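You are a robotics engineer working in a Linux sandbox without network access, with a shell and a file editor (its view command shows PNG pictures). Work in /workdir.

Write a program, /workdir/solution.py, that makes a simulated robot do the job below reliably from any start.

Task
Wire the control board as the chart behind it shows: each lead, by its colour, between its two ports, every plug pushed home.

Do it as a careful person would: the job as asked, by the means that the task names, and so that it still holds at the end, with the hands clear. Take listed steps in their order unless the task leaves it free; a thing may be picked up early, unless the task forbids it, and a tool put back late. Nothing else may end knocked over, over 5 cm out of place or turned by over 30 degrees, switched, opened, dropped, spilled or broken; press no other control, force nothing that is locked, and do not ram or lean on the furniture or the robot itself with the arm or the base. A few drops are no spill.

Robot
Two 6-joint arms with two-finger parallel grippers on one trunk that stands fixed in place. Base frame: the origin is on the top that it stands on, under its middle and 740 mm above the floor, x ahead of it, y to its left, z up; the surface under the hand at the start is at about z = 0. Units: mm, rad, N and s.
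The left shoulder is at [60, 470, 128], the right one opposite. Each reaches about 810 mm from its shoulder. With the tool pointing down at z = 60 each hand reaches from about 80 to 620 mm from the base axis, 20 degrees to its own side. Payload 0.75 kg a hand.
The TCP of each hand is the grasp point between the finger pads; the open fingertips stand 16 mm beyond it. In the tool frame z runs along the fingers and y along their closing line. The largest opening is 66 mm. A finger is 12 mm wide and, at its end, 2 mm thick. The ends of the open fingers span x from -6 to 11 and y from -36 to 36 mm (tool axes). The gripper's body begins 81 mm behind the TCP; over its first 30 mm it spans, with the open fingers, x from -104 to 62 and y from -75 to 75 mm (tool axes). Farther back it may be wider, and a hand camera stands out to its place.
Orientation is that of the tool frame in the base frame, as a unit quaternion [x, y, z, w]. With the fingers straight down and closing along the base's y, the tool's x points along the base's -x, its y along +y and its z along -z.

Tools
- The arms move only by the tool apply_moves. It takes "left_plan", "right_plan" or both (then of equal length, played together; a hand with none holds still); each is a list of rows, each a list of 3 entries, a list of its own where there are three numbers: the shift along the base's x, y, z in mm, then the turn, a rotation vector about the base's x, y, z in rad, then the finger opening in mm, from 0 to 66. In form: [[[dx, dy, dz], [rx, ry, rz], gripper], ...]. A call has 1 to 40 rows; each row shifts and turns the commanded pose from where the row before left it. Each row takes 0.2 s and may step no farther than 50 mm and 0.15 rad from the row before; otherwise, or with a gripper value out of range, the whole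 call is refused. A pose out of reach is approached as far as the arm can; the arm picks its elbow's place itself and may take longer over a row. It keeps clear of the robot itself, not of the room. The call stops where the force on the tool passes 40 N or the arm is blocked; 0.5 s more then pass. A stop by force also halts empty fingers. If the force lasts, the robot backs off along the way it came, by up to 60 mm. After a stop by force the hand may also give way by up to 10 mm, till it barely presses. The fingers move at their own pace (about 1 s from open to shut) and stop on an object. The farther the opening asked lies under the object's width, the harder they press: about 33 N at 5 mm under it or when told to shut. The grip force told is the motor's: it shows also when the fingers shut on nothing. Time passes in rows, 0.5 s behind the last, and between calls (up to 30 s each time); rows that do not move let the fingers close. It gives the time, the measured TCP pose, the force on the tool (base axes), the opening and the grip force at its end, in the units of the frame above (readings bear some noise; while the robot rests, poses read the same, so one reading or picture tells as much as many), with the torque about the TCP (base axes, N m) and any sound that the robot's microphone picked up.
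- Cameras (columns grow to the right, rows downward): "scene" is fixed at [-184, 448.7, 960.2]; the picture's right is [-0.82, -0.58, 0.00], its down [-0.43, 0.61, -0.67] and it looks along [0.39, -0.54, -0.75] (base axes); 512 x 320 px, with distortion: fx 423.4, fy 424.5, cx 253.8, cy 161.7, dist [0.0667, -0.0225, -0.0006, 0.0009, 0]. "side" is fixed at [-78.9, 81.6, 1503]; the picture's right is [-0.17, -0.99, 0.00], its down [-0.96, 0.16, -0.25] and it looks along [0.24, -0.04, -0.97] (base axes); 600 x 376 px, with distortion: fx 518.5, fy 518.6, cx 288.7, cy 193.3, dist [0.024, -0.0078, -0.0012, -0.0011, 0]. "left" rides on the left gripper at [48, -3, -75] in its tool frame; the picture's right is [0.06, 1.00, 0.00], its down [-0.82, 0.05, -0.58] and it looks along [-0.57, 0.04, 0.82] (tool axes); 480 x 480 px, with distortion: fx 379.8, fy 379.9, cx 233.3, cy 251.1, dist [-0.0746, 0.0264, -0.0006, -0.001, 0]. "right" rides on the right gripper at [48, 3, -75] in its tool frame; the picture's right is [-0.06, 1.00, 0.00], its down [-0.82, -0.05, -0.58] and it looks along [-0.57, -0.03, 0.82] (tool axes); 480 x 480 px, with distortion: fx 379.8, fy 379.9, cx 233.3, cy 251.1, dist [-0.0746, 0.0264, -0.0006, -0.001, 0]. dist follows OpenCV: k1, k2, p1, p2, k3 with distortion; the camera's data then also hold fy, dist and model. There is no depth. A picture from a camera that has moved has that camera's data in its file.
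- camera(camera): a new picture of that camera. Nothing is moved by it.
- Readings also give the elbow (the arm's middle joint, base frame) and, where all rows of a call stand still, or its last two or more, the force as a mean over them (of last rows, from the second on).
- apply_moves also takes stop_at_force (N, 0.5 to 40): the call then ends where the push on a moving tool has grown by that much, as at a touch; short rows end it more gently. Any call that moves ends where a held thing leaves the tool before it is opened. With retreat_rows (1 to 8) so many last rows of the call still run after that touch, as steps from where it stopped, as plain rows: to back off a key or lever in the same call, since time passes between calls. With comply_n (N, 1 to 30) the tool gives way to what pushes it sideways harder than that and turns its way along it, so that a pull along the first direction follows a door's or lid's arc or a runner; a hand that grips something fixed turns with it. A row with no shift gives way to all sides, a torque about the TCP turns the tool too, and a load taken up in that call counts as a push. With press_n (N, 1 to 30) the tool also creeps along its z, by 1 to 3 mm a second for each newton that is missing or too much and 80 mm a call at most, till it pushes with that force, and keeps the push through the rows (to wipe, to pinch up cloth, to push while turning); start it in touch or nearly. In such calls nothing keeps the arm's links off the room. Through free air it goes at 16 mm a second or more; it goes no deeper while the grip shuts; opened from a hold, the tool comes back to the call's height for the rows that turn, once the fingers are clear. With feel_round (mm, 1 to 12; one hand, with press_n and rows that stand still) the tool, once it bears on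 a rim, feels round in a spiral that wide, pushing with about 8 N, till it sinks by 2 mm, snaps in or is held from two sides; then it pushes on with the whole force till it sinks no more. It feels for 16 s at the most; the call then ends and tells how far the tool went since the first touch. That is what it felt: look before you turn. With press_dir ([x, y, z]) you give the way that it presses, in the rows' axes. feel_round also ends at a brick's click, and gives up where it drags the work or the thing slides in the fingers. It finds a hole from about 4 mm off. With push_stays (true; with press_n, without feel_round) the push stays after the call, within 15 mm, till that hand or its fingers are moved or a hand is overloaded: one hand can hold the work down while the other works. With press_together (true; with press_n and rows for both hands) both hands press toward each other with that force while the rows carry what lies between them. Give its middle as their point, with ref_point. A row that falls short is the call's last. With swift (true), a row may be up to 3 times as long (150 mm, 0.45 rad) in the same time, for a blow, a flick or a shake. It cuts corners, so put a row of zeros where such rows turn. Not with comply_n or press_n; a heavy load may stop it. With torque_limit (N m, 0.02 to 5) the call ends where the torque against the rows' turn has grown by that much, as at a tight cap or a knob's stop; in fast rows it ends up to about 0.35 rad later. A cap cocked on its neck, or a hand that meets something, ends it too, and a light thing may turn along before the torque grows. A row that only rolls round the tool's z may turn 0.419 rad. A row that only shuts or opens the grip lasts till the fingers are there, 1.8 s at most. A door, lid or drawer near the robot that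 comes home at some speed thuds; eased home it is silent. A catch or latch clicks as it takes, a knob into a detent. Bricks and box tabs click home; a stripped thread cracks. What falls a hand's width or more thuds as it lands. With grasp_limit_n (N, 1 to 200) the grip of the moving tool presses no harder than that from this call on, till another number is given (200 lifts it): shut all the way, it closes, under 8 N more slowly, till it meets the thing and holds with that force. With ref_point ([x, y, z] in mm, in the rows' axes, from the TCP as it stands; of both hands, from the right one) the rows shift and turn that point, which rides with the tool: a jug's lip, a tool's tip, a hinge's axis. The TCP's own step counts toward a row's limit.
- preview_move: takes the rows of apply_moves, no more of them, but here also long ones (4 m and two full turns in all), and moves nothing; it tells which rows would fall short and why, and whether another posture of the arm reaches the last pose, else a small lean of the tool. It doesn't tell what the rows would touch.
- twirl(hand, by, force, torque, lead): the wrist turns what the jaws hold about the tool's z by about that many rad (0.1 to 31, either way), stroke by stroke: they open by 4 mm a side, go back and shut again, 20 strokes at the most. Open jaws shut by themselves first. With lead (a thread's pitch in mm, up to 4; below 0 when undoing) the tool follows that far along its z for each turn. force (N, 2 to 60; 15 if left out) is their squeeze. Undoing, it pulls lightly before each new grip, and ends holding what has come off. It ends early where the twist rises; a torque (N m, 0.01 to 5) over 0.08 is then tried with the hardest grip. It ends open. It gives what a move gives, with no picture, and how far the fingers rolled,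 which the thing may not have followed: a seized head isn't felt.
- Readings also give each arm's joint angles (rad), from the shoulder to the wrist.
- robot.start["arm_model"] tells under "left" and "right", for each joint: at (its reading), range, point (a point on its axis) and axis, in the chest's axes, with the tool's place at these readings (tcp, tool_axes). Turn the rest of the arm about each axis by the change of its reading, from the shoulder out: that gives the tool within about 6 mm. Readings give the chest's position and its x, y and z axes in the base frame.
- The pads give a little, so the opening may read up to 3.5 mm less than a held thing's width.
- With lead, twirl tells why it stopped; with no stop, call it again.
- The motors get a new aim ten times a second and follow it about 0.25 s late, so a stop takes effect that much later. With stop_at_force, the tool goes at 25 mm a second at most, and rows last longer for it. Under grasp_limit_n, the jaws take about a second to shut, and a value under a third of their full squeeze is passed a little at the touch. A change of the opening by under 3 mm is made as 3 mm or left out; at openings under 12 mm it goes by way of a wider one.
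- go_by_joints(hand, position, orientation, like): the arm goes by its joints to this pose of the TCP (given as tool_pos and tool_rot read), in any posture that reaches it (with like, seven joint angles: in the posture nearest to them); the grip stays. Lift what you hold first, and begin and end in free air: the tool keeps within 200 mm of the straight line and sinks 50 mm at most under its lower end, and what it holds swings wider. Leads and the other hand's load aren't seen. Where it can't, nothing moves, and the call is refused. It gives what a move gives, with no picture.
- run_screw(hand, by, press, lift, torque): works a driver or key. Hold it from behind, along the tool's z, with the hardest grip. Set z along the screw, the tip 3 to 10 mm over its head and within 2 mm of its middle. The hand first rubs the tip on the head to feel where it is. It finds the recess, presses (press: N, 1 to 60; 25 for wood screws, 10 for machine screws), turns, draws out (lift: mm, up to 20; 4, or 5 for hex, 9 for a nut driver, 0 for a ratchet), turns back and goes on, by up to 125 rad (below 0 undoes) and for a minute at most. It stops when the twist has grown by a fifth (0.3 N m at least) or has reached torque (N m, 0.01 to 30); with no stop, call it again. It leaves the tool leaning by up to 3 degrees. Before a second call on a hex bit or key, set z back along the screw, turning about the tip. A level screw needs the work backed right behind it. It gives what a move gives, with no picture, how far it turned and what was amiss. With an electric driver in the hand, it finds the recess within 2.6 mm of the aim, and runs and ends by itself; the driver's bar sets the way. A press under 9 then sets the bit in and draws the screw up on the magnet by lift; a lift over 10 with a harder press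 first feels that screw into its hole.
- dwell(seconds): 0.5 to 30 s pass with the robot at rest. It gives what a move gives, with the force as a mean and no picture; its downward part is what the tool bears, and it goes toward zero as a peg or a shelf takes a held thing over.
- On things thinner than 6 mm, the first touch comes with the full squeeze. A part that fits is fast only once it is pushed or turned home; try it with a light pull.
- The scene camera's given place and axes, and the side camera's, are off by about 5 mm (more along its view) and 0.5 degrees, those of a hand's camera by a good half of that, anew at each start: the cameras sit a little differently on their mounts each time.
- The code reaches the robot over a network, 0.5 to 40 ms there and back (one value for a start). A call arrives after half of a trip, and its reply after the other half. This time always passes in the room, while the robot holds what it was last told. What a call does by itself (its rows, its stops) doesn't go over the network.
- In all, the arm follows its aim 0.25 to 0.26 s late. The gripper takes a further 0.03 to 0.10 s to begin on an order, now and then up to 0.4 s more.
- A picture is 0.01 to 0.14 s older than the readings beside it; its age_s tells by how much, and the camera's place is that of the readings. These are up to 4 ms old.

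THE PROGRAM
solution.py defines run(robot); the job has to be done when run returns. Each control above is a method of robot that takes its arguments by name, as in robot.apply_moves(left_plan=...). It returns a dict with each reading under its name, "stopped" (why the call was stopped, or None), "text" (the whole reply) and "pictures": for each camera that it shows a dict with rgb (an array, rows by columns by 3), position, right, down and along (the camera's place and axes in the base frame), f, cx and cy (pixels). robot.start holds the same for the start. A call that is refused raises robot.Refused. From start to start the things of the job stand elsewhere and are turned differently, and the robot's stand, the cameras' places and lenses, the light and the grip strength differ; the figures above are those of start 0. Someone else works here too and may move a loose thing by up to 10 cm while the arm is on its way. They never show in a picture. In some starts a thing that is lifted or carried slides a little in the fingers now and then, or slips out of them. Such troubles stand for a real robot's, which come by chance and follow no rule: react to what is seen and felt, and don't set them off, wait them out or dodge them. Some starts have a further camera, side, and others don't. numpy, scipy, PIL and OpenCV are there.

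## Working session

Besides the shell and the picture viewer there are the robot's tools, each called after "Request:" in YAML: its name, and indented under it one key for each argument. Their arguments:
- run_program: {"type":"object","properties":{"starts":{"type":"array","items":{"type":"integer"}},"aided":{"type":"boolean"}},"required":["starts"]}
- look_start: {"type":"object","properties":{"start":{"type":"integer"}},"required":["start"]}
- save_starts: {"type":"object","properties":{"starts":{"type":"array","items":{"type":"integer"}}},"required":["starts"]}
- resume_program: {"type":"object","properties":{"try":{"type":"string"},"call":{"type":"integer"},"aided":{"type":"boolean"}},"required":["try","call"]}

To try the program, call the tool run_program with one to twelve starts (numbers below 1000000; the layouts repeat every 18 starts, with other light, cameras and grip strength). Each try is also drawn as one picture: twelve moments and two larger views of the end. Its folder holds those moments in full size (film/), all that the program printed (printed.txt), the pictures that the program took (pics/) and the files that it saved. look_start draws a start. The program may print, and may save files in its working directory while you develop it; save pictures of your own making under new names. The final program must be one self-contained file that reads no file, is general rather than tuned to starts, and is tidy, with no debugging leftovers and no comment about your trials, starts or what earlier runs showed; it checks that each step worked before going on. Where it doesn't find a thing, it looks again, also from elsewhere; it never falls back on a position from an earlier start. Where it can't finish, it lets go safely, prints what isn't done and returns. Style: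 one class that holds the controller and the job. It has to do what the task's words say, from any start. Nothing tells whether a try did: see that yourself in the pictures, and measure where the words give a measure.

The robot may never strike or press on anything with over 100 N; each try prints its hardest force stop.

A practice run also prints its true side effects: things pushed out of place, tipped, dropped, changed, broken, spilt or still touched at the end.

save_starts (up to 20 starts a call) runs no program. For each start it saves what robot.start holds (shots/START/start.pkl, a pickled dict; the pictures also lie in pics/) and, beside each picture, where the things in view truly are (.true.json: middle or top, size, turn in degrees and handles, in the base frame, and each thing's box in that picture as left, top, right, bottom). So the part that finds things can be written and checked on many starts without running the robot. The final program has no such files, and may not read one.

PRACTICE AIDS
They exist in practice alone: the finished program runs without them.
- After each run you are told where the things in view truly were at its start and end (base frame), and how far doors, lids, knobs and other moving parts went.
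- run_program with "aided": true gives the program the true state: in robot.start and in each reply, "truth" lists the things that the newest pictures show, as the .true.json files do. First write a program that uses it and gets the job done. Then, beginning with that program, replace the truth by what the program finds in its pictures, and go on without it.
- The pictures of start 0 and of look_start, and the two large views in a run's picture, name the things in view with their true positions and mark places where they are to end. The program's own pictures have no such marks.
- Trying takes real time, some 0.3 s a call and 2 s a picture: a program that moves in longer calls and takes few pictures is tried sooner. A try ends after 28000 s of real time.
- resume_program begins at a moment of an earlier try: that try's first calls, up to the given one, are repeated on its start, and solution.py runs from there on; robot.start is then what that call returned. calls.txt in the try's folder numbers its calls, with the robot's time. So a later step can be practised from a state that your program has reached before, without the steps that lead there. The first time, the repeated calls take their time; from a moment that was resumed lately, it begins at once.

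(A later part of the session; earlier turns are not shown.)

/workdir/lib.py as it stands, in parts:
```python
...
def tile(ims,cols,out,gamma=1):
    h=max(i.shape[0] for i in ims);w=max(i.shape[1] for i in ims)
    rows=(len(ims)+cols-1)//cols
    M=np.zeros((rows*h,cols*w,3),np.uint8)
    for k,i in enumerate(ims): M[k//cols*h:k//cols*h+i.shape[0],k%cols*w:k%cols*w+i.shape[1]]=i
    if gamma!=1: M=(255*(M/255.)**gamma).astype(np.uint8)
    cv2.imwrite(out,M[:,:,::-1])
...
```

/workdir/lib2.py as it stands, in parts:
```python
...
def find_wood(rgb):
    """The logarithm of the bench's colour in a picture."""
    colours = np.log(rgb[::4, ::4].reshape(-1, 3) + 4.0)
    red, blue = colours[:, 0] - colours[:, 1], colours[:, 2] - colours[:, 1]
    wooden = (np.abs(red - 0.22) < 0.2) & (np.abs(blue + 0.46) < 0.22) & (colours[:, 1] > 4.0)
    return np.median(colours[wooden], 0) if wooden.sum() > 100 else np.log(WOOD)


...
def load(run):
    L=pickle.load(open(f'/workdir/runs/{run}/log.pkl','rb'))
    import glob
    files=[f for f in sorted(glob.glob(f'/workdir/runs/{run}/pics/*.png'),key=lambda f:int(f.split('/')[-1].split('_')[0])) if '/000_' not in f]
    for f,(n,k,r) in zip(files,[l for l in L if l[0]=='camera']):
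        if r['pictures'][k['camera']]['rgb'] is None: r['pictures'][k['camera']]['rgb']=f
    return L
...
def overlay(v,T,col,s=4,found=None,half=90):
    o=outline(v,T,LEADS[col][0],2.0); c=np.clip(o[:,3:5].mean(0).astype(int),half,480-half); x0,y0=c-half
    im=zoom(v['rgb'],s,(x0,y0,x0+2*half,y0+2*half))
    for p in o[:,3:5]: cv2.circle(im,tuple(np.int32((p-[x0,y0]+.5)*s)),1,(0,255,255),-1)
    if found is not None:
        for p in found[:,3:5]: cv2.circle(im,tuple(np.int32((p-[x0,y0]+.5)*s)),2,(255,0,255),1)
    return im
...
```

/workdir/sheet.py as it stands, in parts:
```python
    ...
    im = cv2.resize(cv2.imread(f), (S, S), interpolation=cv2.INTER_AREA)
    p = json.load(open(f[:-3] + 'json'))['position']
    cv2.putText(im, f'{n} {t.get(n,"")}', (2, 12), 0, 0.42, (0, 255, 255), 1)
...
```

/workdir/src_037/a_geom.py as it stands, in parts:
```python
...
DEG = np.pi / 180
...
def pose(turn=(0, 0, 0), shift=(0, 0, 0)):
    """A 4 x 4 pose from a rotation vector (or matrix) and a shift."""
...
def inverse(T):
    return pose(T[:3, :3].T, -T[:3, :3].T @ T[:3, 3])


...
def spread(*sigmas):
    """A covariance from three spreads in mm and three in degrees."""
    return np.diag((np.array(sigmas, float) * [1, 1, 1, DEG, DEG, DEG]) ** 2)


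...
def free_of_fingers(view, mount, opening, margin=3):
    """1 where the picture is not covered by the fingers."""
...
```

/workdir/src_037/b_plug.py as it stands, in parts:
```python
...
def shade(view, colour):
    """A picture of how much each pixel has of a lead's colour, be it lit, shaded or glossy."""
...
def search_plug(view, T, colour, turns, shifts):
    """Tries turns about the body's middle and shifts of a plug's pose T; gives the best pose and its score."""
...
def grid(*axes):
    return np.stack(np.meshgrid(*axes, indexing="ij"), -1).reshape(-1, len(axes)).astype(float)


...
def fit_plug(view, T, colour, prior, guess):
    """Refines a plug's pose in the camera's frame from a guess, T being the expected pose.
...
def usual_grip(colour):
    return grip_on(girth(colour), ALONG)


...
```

View /workdir/sheet.png

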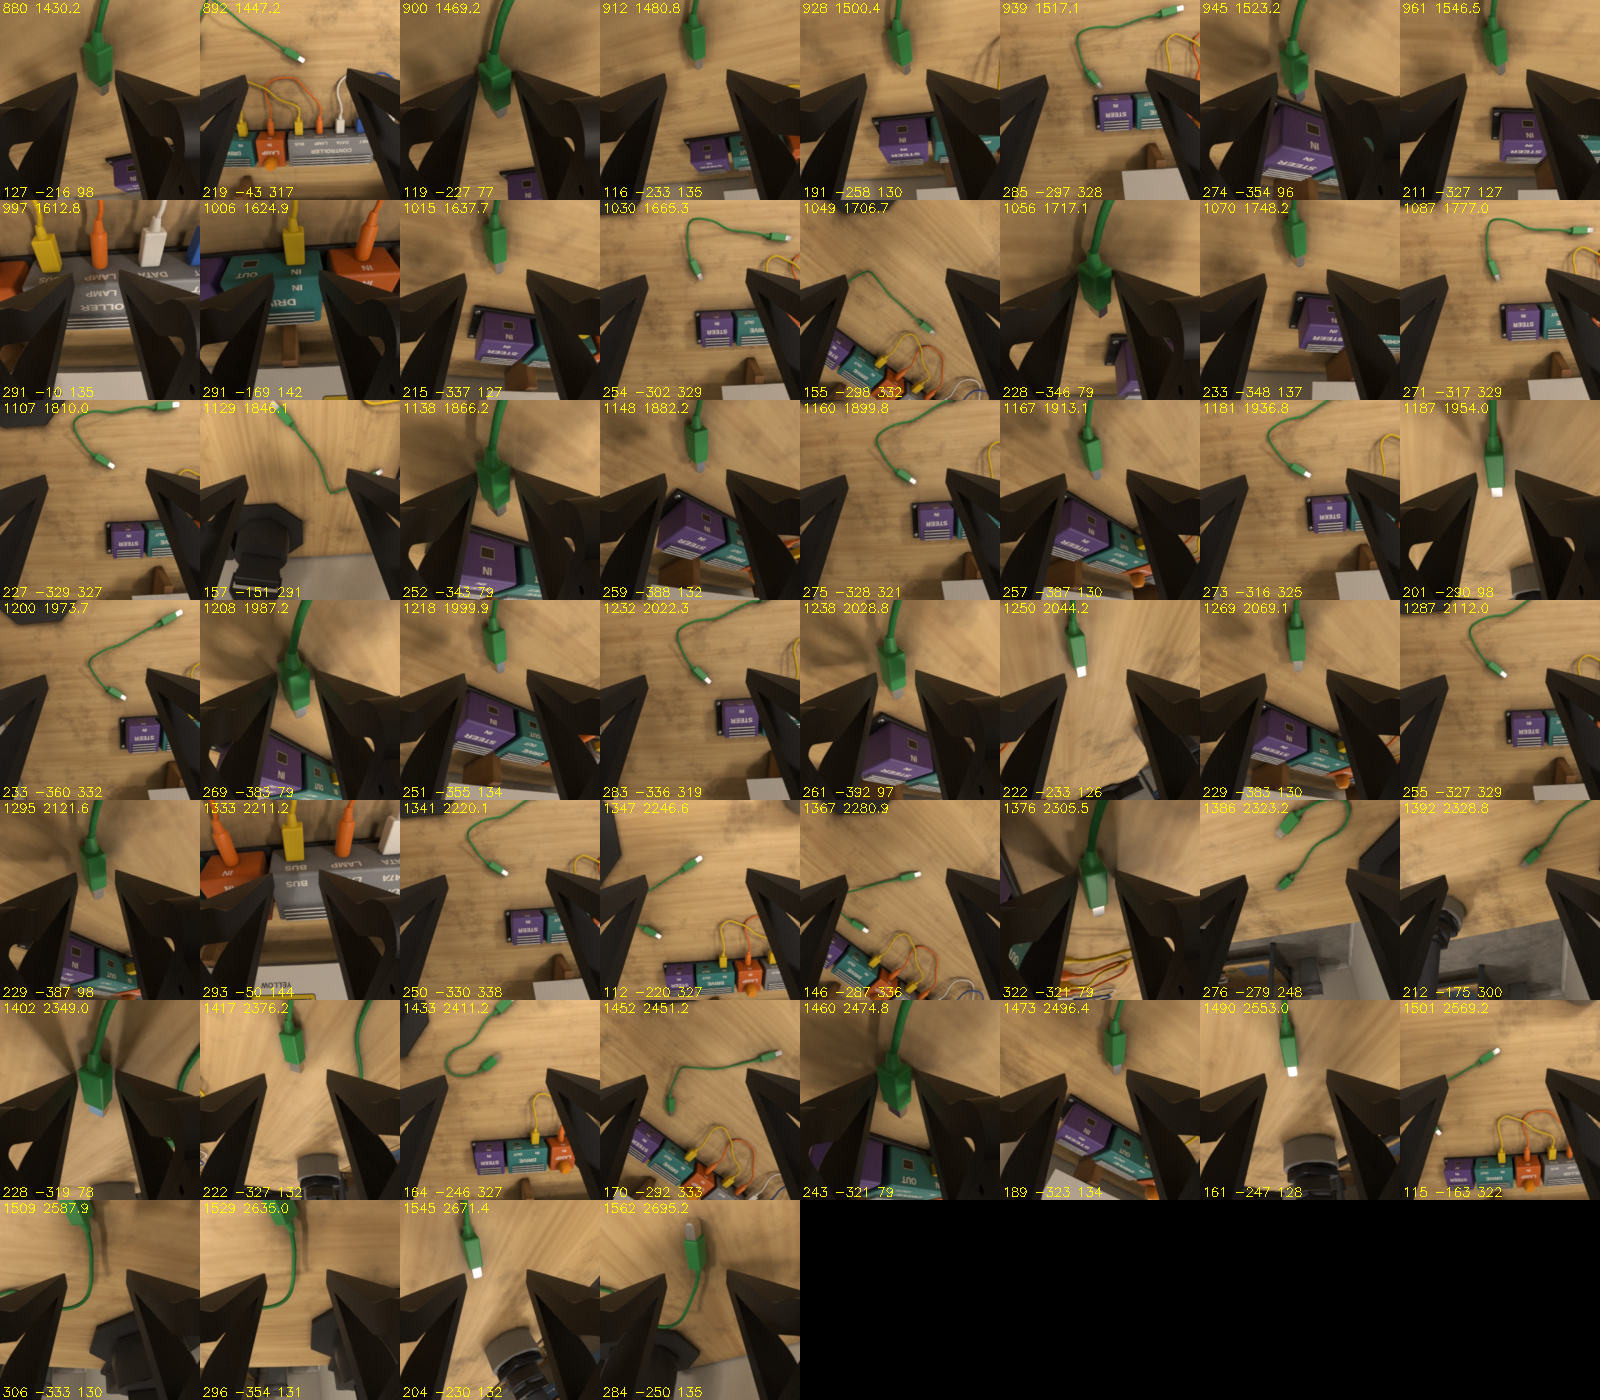

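```bash
cd /workdir && sed -n 1,215p src/b_plug.py
```

```text
# ---------------------------------------------------------------------------- leads and plugs

# Each lead's kind of plug, and its hue against the wood (logarithms of red and of blue over green).
LEADS = {"red": ("round", (0.95, 0.15)), "orange": ("round", (0.45, -0.75)), "white": ("flat", (-0.16, 0.36)),
         "blue": ("square", (-0.65, 0.95)), "yellow": ("square", (0.0, -1.2)), "green": ("square", (-1.0, -0.25))}
# A plug's frame lies in its body's front face, x toward the nose. Sizes are along, across, up.
BODY, BOOT, MIDDLE = 29.1, 10.5, np.array([-14.5, 0.0, 0.0])
SHAPES = {"square": {"body": (BODY, 16.0, 13.0), "nose": (11.0, 11.7, 8.0)},
          "flat": {"body": (BODY, 16.0, 12.0), "nose": (7.4, 12.0, 4.5)},
          "round": {"body": (BODY, 13.0, 13.0), "nose": (8.0, 5.5, 5.5)}}
# The cable's length and thickness, and the steps in which it is followed.
CABLE, THICK, STEP = 222.0, 5.0, 4.0
# The fingers' lean and their place behind a plug's front, the height at which it is carried, how
# far off the other plug then trails, and how far a lead is lifted to shift it.
LEAN, ALONG, CARRY, TRAIL, LIFT = 15 * DEG, 18.0, 58.0, 270.0, 42.0
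# What the planner charges for shifting a lead before wiring it.
DETOUR = 170.0


def rounded_box(back, front, width, height, bevel):
    """Points on a box with rounded edges."""
    k = np.arange(400) + 0.5
    x = 1 - k / 200
    ways = np.c_[x, np.sqrt(1 - x * x) * np.cos(k * 2.39996), np.sqrt(1 - x * x) * np.sin(k * 2.39996)]
    corners = np.sign(ways) * (np.array([front - back, width, height]) / 2 - bevel)
    return corners + bevel * ways + [(front + back) / 2, 0, 0]


def turned(*profile):
    """Points on a turned part, from places along it and the radii there."""
    return np.array([(x, r * np.cos(a), r * np.sin(a)) for x, r in profile for a in np.arange(0, 360, 7.5) * DEG])


def plug_parts(kind):
    """The body, the boot and the nose."""
    (_, width, height), nose = SHAPES[kind]["body"], SHAPES[kind]["nose"]
    boot = turned((-BODY - BOOT, 2.6), (-BODY, 4.3))
    if kind == "round":
        return (turned((-BODY, 5.2), (1.7 - BODY, 6.25), (-1.1, 6.25), (0, 5.15)), boot,
                turned((-2, 2.75), (nose[0] - 1.5, 2.75), (nose[0] - 0.5, 2.2), (nose[0], 1.4)))
    return rounded_box(-BODY, 0, width, height, 1.85), boot, rounded_box(-2, *nose, 0.3)


PARTS = {kind: plug_parts(kind) for kind in SHAPES}


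def likeness(tone, colour):
    """0 on wood and on other colours, 1 on a lead of this colour; tone is the log picture less the wood's."""
    hue, wanted = tone[..., [0, 2]] - tone[..., 1:2], np.array(LEADS[colour][1], np.float32)
    size = np.linalg.norm(wanted)
    along = hue @ wanted / size
    aside = np.abs(hue @ np.array([-wanted[1], wanted[0]])) / size
    like = np.clip(along / size * 1.5 - 0.15, 0, 1) * np.clip(2 - aside / (0.03 + 0.2 * np.abs(along)), 0, 1)
    if colour == "white":
        return like * np.clip((tone[..., 1] + 0.75) * 4, 0, 1) * np.clip((0.75 - along) * 6, 0, 1)
    return like * np.clip((tone.max(-1) + 1.9) * 3, 0, 1)


def shade(view, colour):
    """A picture of how much each pixel has of a lead's colour, be it lit, shaded or glossy."""
    if colour not in view:
        tone = view["tone"]
        red, blue = tone[..., 0] - tone[..., 1], tone[..., 2] - tone[..., 1]
        lit = np.clip((tone.max(-1) + 1.6) * 3, 0, 1)
        if colour == "white":
            like = np.clip((blue - red) * 3.5, -0.3, 1.3) * np.clip((tone[..., 1] + 1.4) * 3, 0, 1)
        elif colour == "green":
            like = np.clip((-red - 0.08) * 3, 0, 1) * np.clip((0.3 - blue) * 7, 0, 1) * lit
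        elif colour == "red":
            like = np.clip((red + 0.6 * np.minimum(blue, 0) - 0.1) * 1.7, 0, 1) * lit
        elif colour == "orange":
            like = np.clip((red - 0.15) * 5, 0, 1)
        else:
            like = 0
        view[colour] = (like if colour == "white" else np.maximum(like, likeness(tone, colour))).astype(np.float32)
    return view[colour]


def outline(view, T, kind, pitch=4.0):
    """Points on a plug's outline in the picture: place on the plug, pixel, outward direction and part.

    The parts are 0 the body, 1 the boot, 2 the nose and 3 the body's edge before the nose.
    """
    hulls, rows = [], []
    for points in PARTS[kind]:
        pixels = project(view, apply(T, points)).astype(np.float32)
        order = cv2.convexHull(pixels, returnPoints=False)[:, 0]
        hulls.append((points[order], pixels[order]))

    def inside(part, pixel):
        return cv2.pointPolygonTest(hulls[part][1], (float(pixel[0]), float(pixel[1])), True) > -2

    from_behind = inverse(T)[0, 3] < 0
    for part, (points, pixels) in enumerate(hulls[:2] if view.get("plugged") else hulls):
        points, closed = np.vstack([points, points[:1]]), np.vstack([pixels, pixels[:1]])
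        steps = np.diff(closed, axis=0)
        run = np.r_[0, np.cumsum(np.linalg.norm(steps, axis=1))]
        for at in np.arange(0.01, run[-1], pitch):
            k = np.searchsorted(run, at) - 1
            share = (at - run[k]) / (run[k + 1] - run[k])
            point, pixel = points[k] + share * (points[k + 1] - points[k]), closed[k] + share * steps[k]
            at_nose = part == 0 and inside(2, pixel)
            if inside(1 if part == 0 else 0, pixel) or (at_nose and not from_behind):
                continue
            if part == 1 and point[0] < PARTS[kind][1][:, 0].min() + 1:
                continue
            outward = np.array([steps[k, 1], -steps[k, 0]]) / (run[k + 1] - run[k])
            outward *= np.sign(outward @ (pixel - pixels.mean(0)))
            rows.append(np.r_[point, pixel, outward, 3 if at_nose else part])
    return np.array(rows).reshape(-1, 8)


def by_contrast(rows, colour):
    """The points of an outline that show by their contrast alone, not by the lead's colour."""
    return (rows[:, 7] == 2) | ((rows[:, 7] == 3) & (colour == "white"))


def find_outline(view, T, colour, reach):
    """Looks across a plug's outline for the end of its colour; rows as fit() takes them, and the part."""
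    rows = outline(view, T, LEADS[colour][0])
    if len(rows) == 0:
        return rows
    points, outward, plain = rows[:, :3], rows[:, 5:7], by_contrast(rows, colour)
    pixels = project(view, apply(T, points))
    ticks = np.arange(-reach - 4, reach + 4.1, 0.5)
    line = pixels[:, None] + outward[:, None] * ticks[None, :, None]
    like, root = sample(shade(view, colour), line), sample(view["root"], line)
    free = sample(view["free"], line) > 0.99
    slope = np.linalg.norm(root[:, 6:-2] - root[:, 2:-6], axis=-1)
    fall = np.where(plain[:, None], np.minimum(slope * 0.6, 0.7), like[:, :-8] - like[:, 8:])
    fall *= free[:, :-8] & free[:, 8:]
    best = (fall * slope)[:, 4:-4].argmax(1) + 4
    each = np.arange(len(rows))
    around = best[:, None] + np.arange(-3, 4)
    weight = slope[each[:, None], around]
    weight = np.maximum(weight - 0.6 * weight.max(1, keepdims=True), 0) + 1e-6
    place = np.sum(weight * ticks[around + 4], 1) / weight.sum(1)
    good = (fall[each, best] > 0.35) & (np.abs(place) < reach)
    sigma = (0.5 + reach / 4) * np.where(rows[:, 7] == 2, 2.0, 1.0)
    return np.c_[points, pixels + outward * place[:, None], outward, sigma, rows[:, 7]][good]


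def search_plug(view, T, colour, turns, shifts):
    """Tries turns about the body's middle and shifts of a plug's pose T; gives the best pose and its score."""
    like, best = shade(view, colour), (-1.0, T)
    for turn in turns:
        swung = pose(shift=MIDDLE) @ pose(turn) @ pose(shift=-MIDDLE)
        rows = outline(view, T @ swung, LEADS[colour][0], 5.0)
        if len(rows) == 0:
            continue
        pixels = project(view, apply(T, apply(swung, rows[:, :3]) + shifts[:, None]))
        inner, outer = pixels - 2.5 * rows[:, 5:7], pixels + 2.5 * rows[:, 5:7]
        contrast = np.linalg.norm(sample(view["root"], inner) - sample(view["root"], outer), axis=-1)
        fall = sample(like, inner) - sample(like, outer)
        fall = np.where(by_contrast(rows, colour), np.minimum(contrast * 0.3, 0.5), fall)
        free = np.minimum(sample(view["free"], inner), sample(view["free"], outer)) > 0.99
        score = np.sum(np.clip(fall, -0.3, 0.8) * free, 1) / (free.sum(1) + 0.15 * len(rows))
        if score.max() > best[0]:
            best = (score.max(), T @ pose(shift=shifts[score.argmax()]) @ swung)
    return best[::-1]


def map_pixels(points):
    return np.stack([points[..., 1] - MAP_Y[0], points[..., 0] - MAP_X[0]], -1)


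def read_map(image, points):
    return sample(image, map_pixels(np.atleast_2d(points)))


def around(point, radius):
    """The cells of the map near a point."""
    return np.hypot(MAP_X[:, None] - point[0], MAP_Y - point[1]) < radius


def room_from(cells):
    """How far each cell of the map is from the nearest of these."""
    return cv2.distanceTransform((~cells).astype(np.uint8), cv2.DIST_L2, 5)


def widened(cells, by):
    return room_from(cells) <= by


def grid(*axes):
    return np.stack(np.meshgrid(*axes, indexing="ij"), -1).reshape(-1, len(axes)).astype(float)


def spot_plugs(like, kind):
    """Plugs lying on the map of a lead's colour, best first."""
    (length, width, height), nose = SHAPES[kind]["body"], SHAPES[kind]["nose"][0]
    half, middle = width / 2, np.linspace(3 - length, -3, 6)
    patches = ((1.0, grid(middle, (2 - half, 0, half - 2))),
               (0.35, grid(-length - np.array([4, 8, 12, 16]), (0,))),
               (-0.6, grid(middle, (-half - 5, half + 5))),
               (-0.25, grid(-length - np.array([5, 9]), (-half - 1, half + 1))),
               (-0.2, grid(np.array([3, 6]), (-half, half))),
               (-0.35, grid(nose + np.array([4, 8]), (-2, 0, 2))))
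    points = np.vstack([patch for _, patch in patches]) + [length / 2, 0]
    weights = np.concatenate([np.full(len(patch), weight / len(patch)) for weight, patch in patches])
    tried = (points[None] + grid(np.arange(-9, 10, 1.5), np.arange(-3, 3.1, 1.5))[:, None]) @ [1, 1j]
    yaws = np.arange(0, 360, 6) * DEG
    tried = (tried[None] * np.exp(1j * yaws)[:, None, None]).reshape(-1, len(points))
    yaws = np.repeat(yaws, len(tried) // len(yaws))
    thick = cv2.GaussianBlur(like, (0, 0), 4.0)
    found = []
    for _ in range(14):
        i, j = np.unravel_index(thick.argmax(), thick.shape)
        if thick[i, j] < 0.5:
            break
        cv2.circle(thick, (int(j), int(i)), 14, 0, -1)
        score = sample(like, np.stack([tried.imag + j, tried.real + i], -1)) @ weights
        first = score.argmax()
```

```bash
cd /workdir && sed -n 215,361p src/b_plug.py | grep -n -A14 -E 'def (grip_on|usual_grip|sits_well|lying|slewed|girth|finger_room|about_pads)' | cut -d- -f2- | head -90; cat src/h_resume.py src/e20.py; sed -n 1,60p lib2.py
```

```text
81:def about_pads(doubt):
    """A covariance about the middle of the finger pads, carried over to the plug's frame."""
    lever = np.eye(6)
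    lever[2, 4], lever[1, 5] = -12, 12
    return lever @ doubt @ lever.T


88:def grip_on(size, along, lean=LEAN, tilt=0.0):
    """The hand's pose in the frame of a lying thing of this width and height, the fingertips just off the bench."""
    lowest = 0.7 - size[1] / 2 + abs(np.sin(tilt)) * (size[0] / 2 + 5)
    return pose((tilt, 0, 0), (-along, 0, lowest)) @ downward(lean) @ pose(shift=-FINGER[2])


94:def girth(colour):
    return SHAPES[LEADS[colour][0]]["body"][1:]


98:def lying(plug, colour):
    """A plug's pose if it lay flat on the bench."""
    return flat(*plug[:2, 3], girth(colour)[1] / 2, heading(plug))


def nose_length(colour):
    return SHAPES[LEADS[colour][0]]["nose"][0]


107:def usual_grip(colour):
    return grip_on(girth(colour), ALONG)


111:def sits_well(held):
    """Whether a plug that sits so in the fingers can be brought home without their meeting the module."""
    hand = inverse(held)
    heel, tip, root = apply(hand, FINGER[2:])
    foremost = tip[0] + max(root[0] - tip[0], 0) * (TOP - PORT_Z - tip[2]) / (root[2] - tip[2])
    return foremost < 2 and tip[0] > 9 - BODY and heel[2] + tip[2] < -1 and -5 * DEG < np.arcsin(hand[0, 2]) < 40 * DEG


119:def finger_room(room, hand, width):
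    """The least room at and between the fingertips of a hand that is open round a thing of this width."""
    return read_map(room, apply(hand, grid((1, 6, 11), (-width / 2 - 4, 0, width / 2 + 4), [16]))).min()


124:def slewed(plug, angle):
    """A lying plug's pose after fingers that come askew by an angle have turned it straight."""
    return plug @ flat(5 - ALONG, 0, 0, angle) @ pose(shift=(ALONG - 5, 0, 0))


def trail(points, tail, loops):
    """Where a lead's far plug is dragged to as the other is carried through the points, and a cost
    for a cable that still runs under a wired loop then, or is hooked round one on the way."""
    under, hooked = True, False
    for point in np.concatenate([np.linspace(a, b, 8) for a, b in zip(points, points[1:])]):
        tail = point + (tail - point) * TRAIL / np.linalg.norm((tail - point)[:2])
        covered = read_map(loops, np.linspace(point, tail, 25)) > 0.5
        under = under and covered.any()
        hooked = hooked or (under and covered[1])
    return tail, 60 * under + 300 * hooked


def restore(robot):
    import gzip, glob
    now = robot.start
    name, idx = [(n, i) for n, i in SOURCES if any(l.startswith(f'{i} ') and abs(float(l.split()[1]) - now['t']) < 3 for l in open(f'/workdir/runs/{n}/calls.txt'))][0]
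    L = _pickle.load(open(f'/workdir/runs/{name}/log.pkl', 'rb')); m = [m for m in _pickle.load(gzip.open(f'/workdir/runs/{name}/maps.pkl.gz')) if m['i'] == idx][0]
    if m['tone'].ndim < 3: m['tone'] = cv2.imdecode(m['tone'], 1).astype(int) - 128; m['seen'] = cv2.imdecode(m['seen'], 0) > 0
    tap = Tap(robot); tap.start = L[0][2]; tap.log[0] = L[0]
    w = Wiring(tap); w.reply = now; w.state = m['state']; w.located = True; w.doubt *= 0.02
    for h in HANDS:
        n = [r['note'] for c, k, r in L[:idx + 1] if c == 'camera' and k['camera'] == h][-1]
        w.mount[h] = n['mount']; w.q[h] = w.joints(h); w.aim[h] = n['aim'] if h == L[idx][1].get('camera') else w.q[h].copy(); w.grip[h] = round(now[h + '_gripper_width'])
    w.chart = dict(red=[0, 1], blue=[2, 4], white=[3, 5], orange=[6, 8], yellow=[7, 9], green=[10, 11]); w.plugged = dict(m['plugged']); w.latched = set(w.plugged)
    w.lay_out_bench(); w.tone = (m['tone'] / np.float32(40)).astype(np.float32); w.slant = np.where(m['seen'], 0.5, np.inf); w.take_stock()
    return tap, w, name
def run(robot):
    import gzip, traceback
    tap, w, name = restore(robot)
    try:
        experiment(w, name); say('END')
    except Exception as e:
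        say('CRASH', repr(e), ' '.join(f'{f.name}:{f.lineno}' for f in traceback.extract_tb(e.__traceback__)))
    tap.save()
    with gzip.open('maps.pkl.gz', 'wb', 1) as f: _pickle.dump(MAPS, f)
def roll_scores(view, colour, plug):
    w, h = girth(colour); out = []
    for roll in np.arange(-90, 90, 15) * DEG:
        z = (abs(np.sin(roll)) * (w - 3.7) + abs(np.cos(roll)) * (h - 3.7)) / 2 + 1.85
        level = inverse(view['eye']) @ flat(*plug[:2, 3], z, heading(plug))
        g, s = max((search_plug(view, level @ pose(shift=MIDDLE) @ flat(0, 0, 0, yaw * DEG) @ pose(shift=-MIDDLE) @ pose((roll, 0, 0)), colour, np.zeros((1, 3)),
                                grid(np.arange(-9, 10, 1.5), np.arange(-4, 4.1, 1), [0]) @ pose((roll, 0, 0))[:3, :3]) for yaw in (-8, -4, 0, 4, 8)), key=lambda x: x[1])
        T, share = fit_plug(view, g, colour, spread(3, 3, 3, 5, 6, 4), g)
        rows = find_outline(view, T, colour, 2)
        if len(rows) == 0: continue
        res = np.sum((project(view, apply(T, rows[:, :3])) - rows[:, 3:5]) * rows[:, 5:7], 1)
        out.append((int(np.sum(np.abs(res) < .6)), T))
    return max(out, key=lambda x: x[0])
def measure(w, colour, hand, tag):
    w.stale |= w.extent(colour); w.look_for(colour); dump(w); plug = w.loose[colour][0]
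    for flip in (0, np.pi):
        if w.reaches(hand, raised(plug @ flat(0, 0, 0, flip) @ usual_grip(colour), 50)) is not None: break
    view = w.hover(hand, plug @ pose(shift=MIDDLE) @ flat(0, 0, 0, flip) @ pose(shift=-MIDDLE) @ usual_grip(colour)); n, T = roll_scores(view, colour, plug); note(plug=T, col=colour, stage=tag); T = view['eye'] @ T
    roll = np.arctan2(T[2, 1], T[2, 2])
    say('* ' + tag, 'roll', round(roll / DEG), 'n', n, degs(offset(inverse(w.board()) @ lying(T, colour)))[[0, 1, 5]], 'z', round(body_middle(T)[2], 1), 't', w.reply['t'])
    return lying(T, colour), roll
def take(w, colour, hand, plug, tilt=0):
    w.grip[hand] = 26; grip = grip_on(girth(colour), ALONG, LEAN, tilt)
    ok = all(w.settle(hand, raised(plug @ grip, over), tries) for over, tries in ((18, 1), (7, 1), (0, 3)))
    say('* take', ok, w.set_grip(hand, 0)); return grip


def run(robot):
    import traceback
    now = robot.start
    tap = Tap(robot); tap.start = _pickle.load(open('/workdir/shots/1008/start.pkl', 'rb'))
    try:
        w = Wiring(tap); w.reply = now
        for h in HANDS: w.q[h] = w.joints(h); w.aim[h] = w.q[h].copy()
        w.chart = dict(red=[0, 1], blue=[2, 4], white=[3, 5], orange=[6, 8], yellow=[7, 9], green=[10, 11])
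        w.plugged = {p: c for c, ps in w.chart.items() for p in ps}
        say('* prepare', w.prepare())
        hand = 'right'
        def look(port):
            w.travel(hand, raised(w.socket(port) @ usual_grip('yellow'), 45), 90, 0)
            out = w.see_plugged(hand, port); say('* out', port, out, [t['centre'] for t in tap.truth if t['name'] == 'yellow plug']); return out
        look(9); out = look(7)
        grip, length, port = grip_on(girth('yellow'), ALONG + 2), 11.0, 7
        for _ in range(2):
            w.grip[hand] = 25
            if all(w.settle(hand, raised(w.socket(port, out) @ grip, over), 2) for over in (18, 0)):
                nose = apply(inverse(w.hand_pose(hand)) @ w.socket(port, out), (length, 0, 0))
                w.set_grip(hand, 0); say('* pushed', w.push(hand, nose, port, length, np.zeros(3)), 'snaps', w.snaps)
            w.let_go(hand); out = look(7)
        w.let_go(hand); w.park(hand)
    except Exception as e:
        say('CRASH', repr(e), ' '.join(f'{f.name}:{f.lineno}' for f in traceback.extract_tb(e.__traceback__)))
    tap.save()
import pickle,cv2,numpy as np,sys
from lib import tile,zoom
np.set_printoptions(suppress=True,linewidth=220,precision=2)
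G={'say':lambda *a:None,'note':lambda **k:None,'dump':lambda w:None}
exec(''.join(open('/workdir/src/'+f).read() for f in ('a_geom.py','b_plug.py','c_ctrl.py','d_look.py','e_hand.py','f_plan.py','g_job.py')),G); globals().update(G)
def find_wood(rgb):
    """The logarithm of the bench's colour in a picture."""
    colours = np.log(rgb[::4, ::4].reshape(-1, 3) + 4.0)
    red, blue = colours[:, 0] - colours[:, 1], colours[:, 2] - colours[:, 1]
    wooden = (np.abs(red - 0.22) < 0.2) & (np.abs(blue + 0.46) < 0.22) & (colours[:, 1] > 4.0)
    return np.median(colours[wooden], 0) if wooden.sum() > 100 else np.log(WOOD)


def degs(z): return np.r_[z[:3], np.degrees(z[3:])]
def load(run):
    L=pickle.load(open(f'/workdir/runs/{run}/log.pkl','rb'))
    import glob
    files=[f for f in sorted(glob.glob(f'/workdir/runs/{run}/pics/*.png'),key=lambda f:int(f.split('/')[-1].split('_')[0])) if '/000_' not in f]
    for f,(n,k,r) in zip(files,[l for l in L if l[0]=='camera']):
        if r['pictures'][k['camera']]['rgb'] is None: r['pictures'][k['camera']]['rgb']=f
    return L
def dec(p): return dict(p,rgb=cv2.imread(p['rgb'])[...,::-1].copy() if isinstance(p['rgb'],str) else cv2.imdecode(p['rgb'],1))
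def viewat(L,i):
    name,kw,r=L[i]; h=kw['camera']; v=dec(r['pictures'][h]); v['hand']=h
    j=i
    while h+'_gripper_width' not in L[j][2]: j-=1
    v['rd']=L[j][2]; v['opening']=v['rd'][h+'_gripper_width']; v['truth']=r.get('truth')
    g=cv2.GaussianBlur(v['rgb'].astype(np.float32),(0,0),.7); v['root']=np.sqrt(g); v['log']=np.log(g+12); v['tone']=(np.log(g+4)-find_wood(v['rgb'])).astype(np.float32)
    return v
def mount0(st,h): return inverse(pose(Rotation.from_quat(st[h+'_tool_rot']).as_matrix(),st[h+'_tool_pos']))@camera_pose(st['pictures'][h])
def overlay(v,T,col,s=4,found=None,half=90):
    o=outline(v,T,LEADS[col][0],2.0); c=np.clip(o[:,3:5].mean(0).astype(int),half,480-half); x0,y0=c-half
    im=zoom(v['rgb'],s,(x0,y0,x0+2*half,y0+2*half))
    for p in o[:,3:5]: cv2.circle(im,tuple(np.int32((p-[x0,y0]+.5)*s)),1,(0,255,255),-1)
    if found is not None:
        for p in found[:,3:5]: cv2.circle(im,tuple(np.int32((p-[x0,y0]+.5)*s)),2,(255,0,255),1)
    return im
def mapimg(m,x0=-340,x1=60,y0=-470,y1=430):
    B=flat(*m['state'][:4]); xs=np.arange(x1,x0,-1.); ys=np.arange(y1,y0,-1.)
    P=apply(B,np.stack([*np.meshgrid(xs,ys,indexing='ij'),np.zeros((len(xs),len(ys)))],-1))
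    px=np.stack([P[...,1]-MAP_Y[0],P[...,0]-MAP_X[0]],-1)
    im=np.clip(np.exp(m['tone'].astype(np.float32))*np.array(WOOD),0,255); im[~np.isfinite(m['slant'])]=0
    return sample(im,px).astype(np.uint8)
def noted(L,i):
    v=viewat(L,i); n=L[i][2].get('note',{}); v.update(n); v['free']=free_of_fingers(v,n['mount'],v['opening']); return v
def show(run,idx,out='v/a.png',cols=4,s=2,half=110,rois=True):
    L=load(run); ims=[]
    for i in idx:
        v=noted(L,i)
        if 'plug' in v and rois: im=overlay(v,v['plug'],v['col'],s,find_outline(v,v['plug'],v['col'],2),half)
        else: im=cv2.resize(v['rgb'],(2*half*s,)*2,interpolation=cv2.INTER_AREA)
        cv2.putText(im,f"{i} {v.get('stage','')}",(3,14),0,.5,(255,255,0)); ims.append(im)
    tile(ims,cols,out)
import gzip
def maps(run):
    M=pickle.load(gzip.open(f'/workdir/runs/{run}/maps.pkl.gz'))
    for m in M:
        if m['tone'].ndim<3: m['tone']=cv2.imdecode(m['tone'],1).astype(int)-128; m['seen']=cv2.imdecode(m['seen'],0)>0
        m['tone']=m['tone'].astype(np.float32)/40; m['slant']=np.where(m['seen'],.5,np.inf)
    return M
```

```bash
cd /workdir && sed -n '262,294p' src/b_plug.py; grep -n -B1 -A4 -E '^FINGER|^def downward|^def raised|^def nudge|^def offset|^def body_middle|^def heading' src/a_geom.py src/b_plug.py | cut -d- -f3- | head -70; grep -n -A40 'def reaches' src/d_look.py | cut -d- -f2- | head -60; for s in 5445 5481 5553; do grep -n -E 'gripped 1[89]' -B6 -A2 runs/038_start$s/out.txt | cut -c1-120; done
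```

```text
        yield 10, plug @ flat(0, 0, 0, np.pi + way) @ pose(shift=(BODY + length + tow, 0, 0))


def glide(start, place, turn):
    """Level poses from start to a place, turning by so much on the way."""
    return [flat(*(start[:3, 3] + (place - start[:3, 3]) * share), heading(start) + turn * share)
            for share in (0.25, 0.5, 0.75, 1)]


def apart(A, B):
    return np.linalg.norm(A[:2, 3] - B[:2, 3])


def bearing(start, end):
    return np.arctan2(end[1] - start[1], end[0] - start[0])


def fit_plug(view, T, colour, prior, guess):
    """Refines a plug's pose in the camera's frame from a guess, T being the expected pose.

    Also gives the share of its body's outline that was found.
    """
    z = fit(view, T, prior, lambda T, reach: find_outline(view, T, colour, reach), (5, 3, 2),
            offset(inverse(T) @ guess), 0.5 if LEADS[colour][0] == "round" else 0.2)[0]
    T = T @ nudge(z)
    expected, found = outline(view, T, LEADS[colour][0]), find_outline(view, T, colour, 1.5)
    if len(found) == 0:
        return T, 0.0
    ends = expected[:, None, 3:5] + expected[:, None, 5:7] * np.array([-2.0, 2.0])[:, None]
    visible = np.sum((expected[:, 7] % 3 == 0) & (sample(view["free"], ends).min(1) > 0.99))
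    return T, np.sum(found[:, 8] % 3 == 0) / max(visible, 12)


# A finger's outline in the hand's frame, y counted outward from its pad.
17.3, 5.6, -35.0)])

# The map of the bench, in the base frame, one cell to the millimetre.
MAP_X, MAP_Y = np.arange(-20.0, 540.0), np.arange(-720.0, 720.0)
CELLS = np.stack(np.meshgrid(MAP_X, MAP_Y, [0.0], indexing="ij"), -1)[:, :, 0]


src/a_geom.py:78:def nudge(z):
    """A small pose from three shifts and three turns."""
    return pose(z[3:6], z[:3])


src/a_geom.py:83:def offset(T):
    """The inverse of nudge."""
    return np.r_[T[:3, 3], rotvec(T)]




src/a_geom.py:97:def raised(T, height):
    return pose(shift=(0, 0, height)) @ T


src/a_geom.py:101:def heading(T):
    return np.arctan2(T[1, 0], T[0, 0])


def wrap(angle):


src/a_geom.py:109:def downward(lean=0.0):
    """The hand pointing down, its camera behind it, its fingers leaning ahead (+x) by lean."""
    return pose((0, -lean, 0)) @ pose((0, np.pi, 0))




src/b_plug.py:229:def body_middle(T):
    return apply(T, MIDDLE)


def follow_cable(like, plug, length=CABLE - 8):
4:    def reaches(self, hand, target):
        """Joint readings for a pose, if the arm can take it without strain."""
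        shoulder, side = self.arm[hand]["point"][0], 1 if hand == "left" else -1
        wrist = apply(target, (0, 0, -200))
        waist = np.arctan2(wrist[1] - shoulder[1], wrist[0] - shoulder[0])
        if np.hypot(*wrist[:2]) < 170 or np.hypot(*apply(target, (-104, 0, -95))[:2]) < 75:
            return None
        q = self.joints_for(hand, target, np.array([-side * waist, 0.2, 1.5, 0.0, 1.3,
                                                    -side * wrap(waist - heading(target) + np.pi)]))
        return q if q is not None and self.strain(hand, q) < 0 else None

    def swing(self, hand, target):
        """Joint readings evenly between the arm's posture and that for target, if the hand stays up on the way."""
        start, end = self.q[hand], self.reaches(hand, target)
        if end is None:
            return None
        count = 2 + int(np.max(np.abs(end - start) / [0.04, 0.04, 0.05, 0.08, 0.06, 0.08]))
        path = list(np.linspace(start, end, count)[1:])
        floor = min(self.hand_pose(hand)[2, 3], target[2, 3], 90) - 3
        return path if all(self.modelled(hand, q)[2, 3] > floor for q in path) else None

    def travel(self, hand, target, height=110.0, rest=1):
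        """Goes to a pose by way of a safe height, after the other hand has made room."""
        other = HANDS[hand == "left"]
        if target is not self.resting[hand] and not self.park(other):
            return False
        start = self.hand_pose(hand)
        rise, above = (raised(end, max(height - end[2, 3], 0)) for end in (start, target))
        middle = flat(*(self.arm[hand]["point"][0][:2] * [1, 0.55] + [270, 0]), max(height, 160), 0) @ downward()
        for stations in ([rise, above], [rise, pose(middle[:3, :3], (rise[:3, 3] + above[:3, 3]) / 2), above],
                         [rise, middle, above], [raised(start, 30), middle, raised(target, 30)]):
            path = self.route(hand, stations + [target], start, self.q[hand])
            if path is not None:
                return self.follow(hand, path, rest)
        for station in (self.resting[hand], target if self.reaches(hand, above) is None else above):
            path = self.swing(hand, station) if self.rise(hand, 90) else None
            if path is None or not self.follow(hand, path):
                return False
        return self.go(hand, target, rest=rest)

    def park(self, hand):
73-[246]   pinched 2.8
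74-[256] LEAD green [array([-174.1, -103.4,   96.3])] t 480.0
75-[256]  WIRE 54 right 10 0 [-174.1 -103.4   -0.  -282. ]
76-[258]    lying 0.75 45 [ 1.9 -2.4  5.7] [-3.4 -1.9]
77-[260]    lying 0.75 45 [ 3.4 -3.   5.3] [ 0.1 -0.5]
78-[265]    lying 0.79 45 [ 3.5 -2.9  5.2] [-0.4  1. ]
79:[268]    gripped 18.9
80-[268]    tipped 55 0.0 0.0 0.0
81-[275] LEAD green [array([-257. , -207.1,  168.3])] t 513.5
74-[260]   pinched 14.8
75-[270] LEAD green [array([ -98. , -112.6,   60.4])] t 501.4
76-[270]  WIRE 45 right 10 0 [ -98.  -112.6    0.  -282. ]
77-[272]    lying 0.75 45 [ 3.5 -1.3  2.3] [-3.8  1.4]
78-[274]    lying 0.75 45 [ 3.7 -0.9  2.3] [0.1 0.1]
79-[278]    lying 0.81 45 [ 4.6 -1.6  2.5] [-0.9  0.4]
80:[281]    gripped 18.8
81-[281]    tipped 55 -80.0 0.0 60.0
82-[288] LEAD green [array([-181.6, -117.7,  102.4])] t 536.3
76-[252]   pinched 15.0
77-[262] LEAD green [array([ -99.3, -111.1,   60.3])] t 487.1
78-[262]  WIRE 45 right 10 0 [ -99.3 -111.1    0.  -282. ]
79-[264]    lying 0.75 45 [ 2.8 -0.8 -3.8] [-3.1 -0.3]
80-[266]    lying 0.75 45 [ 3.4 -0.5 -3.9] [0.2 0.3]
81-[271]    lying 0.79 45 [ 3.7 -0.9 -4.3] [-0.5  0.5]
82:[274]    gripped 19.1
83-[274]    tipped 55 -80.0 0.0 60.0
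84-[281] LEAD green [array([-208. , -123.4,  120.3])] t 523.4
```

```bash
cd /workdir && grep -n -A3 '^FINGER' src/a_geom.py; for f in runs/0{3,2}[0-9]_start*/out.txt; do grep -H -E 'gripped (1[6-9]|2[0-1])' $f; done | cut -c6-70 | head -60; echo; for f in runs/03[0-9]_start*/out.txt; do grep -H -E 'lying [0-9.]+ -?45' $f; done | wc -l
```

```text
37:FINGER = np.array([(17.0, 16.5, -15.0), (11.8, 1.0, 15.6), (11.5, 0.0, 15.6), (1.7, 0.0, 16.0), (-17.3, 5.6, -35.0)])
38-
39-# The map of the bench, in the base frame, one cell to the millimetre.
40-MAP_X, MAP_Y = np.arange(-20.0, 540.0), np.arange(-720.0, 720.0)
032_start189/out.txt:[275]    gripped 19.0
038_start5445/out.txt:[268]    gripped 18.9
038_start5481/out.txt:[281]    gripped 18.8
038_start5553/out.txt:[274]    gripped 19.1
020_start29/out.txt:[864]    gripped 16.2 [-0.4 -0.   6.9 -0.   8
020_start29/out.txt:[929]    gripped 16.7 [ 1.  -0.   5.8 -0.  11
020_start29/out.txt:[931]    gripped 17.0
023_start32/out.txt:[1173]    gripped 16.1
026_start57/out.txt:[1313]    gripped 18.9
026_start57/out.txt:[1334]    gripped 18.6
026_start57/out.txt:[1376]    gripped 18.6
026_start63/out.txt:[926]    gripped 19.0
026_start63/out.txt:[949]    gripped 19.2
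026_start63/out.txt:[974]    gripped 19.4

12
```

```bash
cd /workdir && cat > t_roll.py <<'E'
from lib2 import *
import json, glob, os
run='037_start3609'
L=load('038_start3609'); n=[r['note'] for c,k,r in L if c=='camera' and k['camera']=='right'][-1]; mount=n['mount']
ims=[]
for f in sorted(glob.glob(f'runs/{run}/pics/*_right.json'),key=lambda f:int(os.path.basename(f).split('_')[0])):
    j=json.load(open(f)); i=int(os.path.basename(f).split('_')[0])
    if not (68<j['position'][2]<95) or not (340<i<480 or i>860): continue
    rgb=cv2.imread(f[:-4]+'png')[...,::-1].copy(); v=dict(j,rgb=rgb,hand='right')
    g=cv2.GaussianBlur(rgb.astype(np.float32),(0,0),.7); v['root']=np.sqrt(g); v['log']=np.log(g+12); v['tone']=(np.log(g+4)-find_wood(rgb)).astype(np.float32)
    v['free']=free_of_fingers(v,mount,25)
    if shade(v,'green')[100:260,180:290].mean()<0.1: continue
    base=inverse(mount)@inverse(usual_grip('green')); out=[]
    for roll in (0,90,45,-45):
        R=pose((roll*DEG,0,0)); e=base@pose(shift=(0,0,2.5*bool(roll)))@R
        guess,_=search_plug(v,e,'green',grid([0],(-8,0,8),(-24,-18,-12,-6,0,6,12,18,24))*DEG@R[:3,:3],grid(np.linspace(-6,6,13),np.linspace(-3,3,7),[0])@R[:3,:3])
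        T,share=fit_plug(v,guess,'green',spread(3,3,4,8,6,4),guess)
        W=inverse(base)@T; out.append((share,roll,np.degrees(np.arctan2(W[2,1],W[2,2])),T))
    b=max(out,key=lambda o:o[0]-0.25*bool(o[1]))
    print(i,' '.join(f'{s:.2f}/{r:.0f}' for s,_,r,_ in out),'->',round(b[2]))
    im=overlay(v,b[3],'green',1,None,90); cv2.putText(im,f'{i} {b[2]:.0f} {b[0]:.2f}',(3,14),0,.5,(255,255,0)); ims.append(im)
tile(ims,8,'v/a.png')
E
python t_roll.py
```

```text
355 0.39/-5 0.39/84 1.08/46 0.79/-45 -> 46
373 0.43/3 0.42/83 1.03/49 0.75/-40 -> 49
395 0.40/4 0.43/94 1.03/42 0.68/-47 -> 42
473 0.47/6 0.48/97 0.97/62 0.54/-45 -> 62
865 0.32/4 0.40/89 1.04/43 0.71/-44 -> 43
884 0.34/7 0.39/91 1.00/52 0.74/-41 -> 52
900 0.40/4 0.42/96 0.99/58 0.75/-35 -> 58
933 0.41/2 0.43/95 1.07/55 0.77/-37 -> 55
950 0.45/3 0.41/94 1.04/56 0.76/-43 -> 56
966 0.42/7 0.41/93 1.00/56 0.68/-42 -> 56
1020 0.64/-7 0.42/97 1.00/63 0.71/-30 -> 63
1056 0.30/2 0.41/88 1.04/51 0.78/-43 -> 51
1077 0.61/-8 0.40/94 1.00/60 0.56/-32 -> 60
1138 0.43/3 0.40/94 1.03/53 0.73/-40 -> 53
1154 0.62/-8 0.43/94 0.99/62 0.62/-28 -> 62
1174 0.63/-7 0.36/89 1.00/63 0.68/-29 -> 63
1191 0.51/-0 1.00/90 0.37/57 0.40/-39 -> 90
1208 0.62/-8 0.39/93 0.99/64 0.53/-31 -> 64
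1226 0.52/2 0.44/97 0.99/58 0.77/-34 -> 58
1242 0.53/4 0.46/97 0.96/62 0.59/-39 -> 62
1276 0.51/-2 0.99/86 0.42/45 0.43/-40 -> 86
1299 0.64/-8 0.50/93 1.00/66 0.42/-43 -> 66
1371 0.33/-4 0.29/89 0.18/45 0.32/-46 -> -4
1376 0.72/-11 0.71/84 0.47/58 0.40/-45 -> -11
1402 0.43/12 0.39/92 1.01/32 0.67/-43 -> 32
1424 0.38/3 0.37/91 1.07/33 0.77/-40 -> 33
1456 0.58/-6 0.35/94 0.44/52 0.28/-48 -> -6
1460 0.40/4 0.41/88 1.03/44 0.70/-46 -> 44
1495 0.51/-0 1.00/90 0.49/46 0.43/-46 -> 90
1593 0.56/6 0.38/94 0.96/63 0.60/-43 -> 63
```

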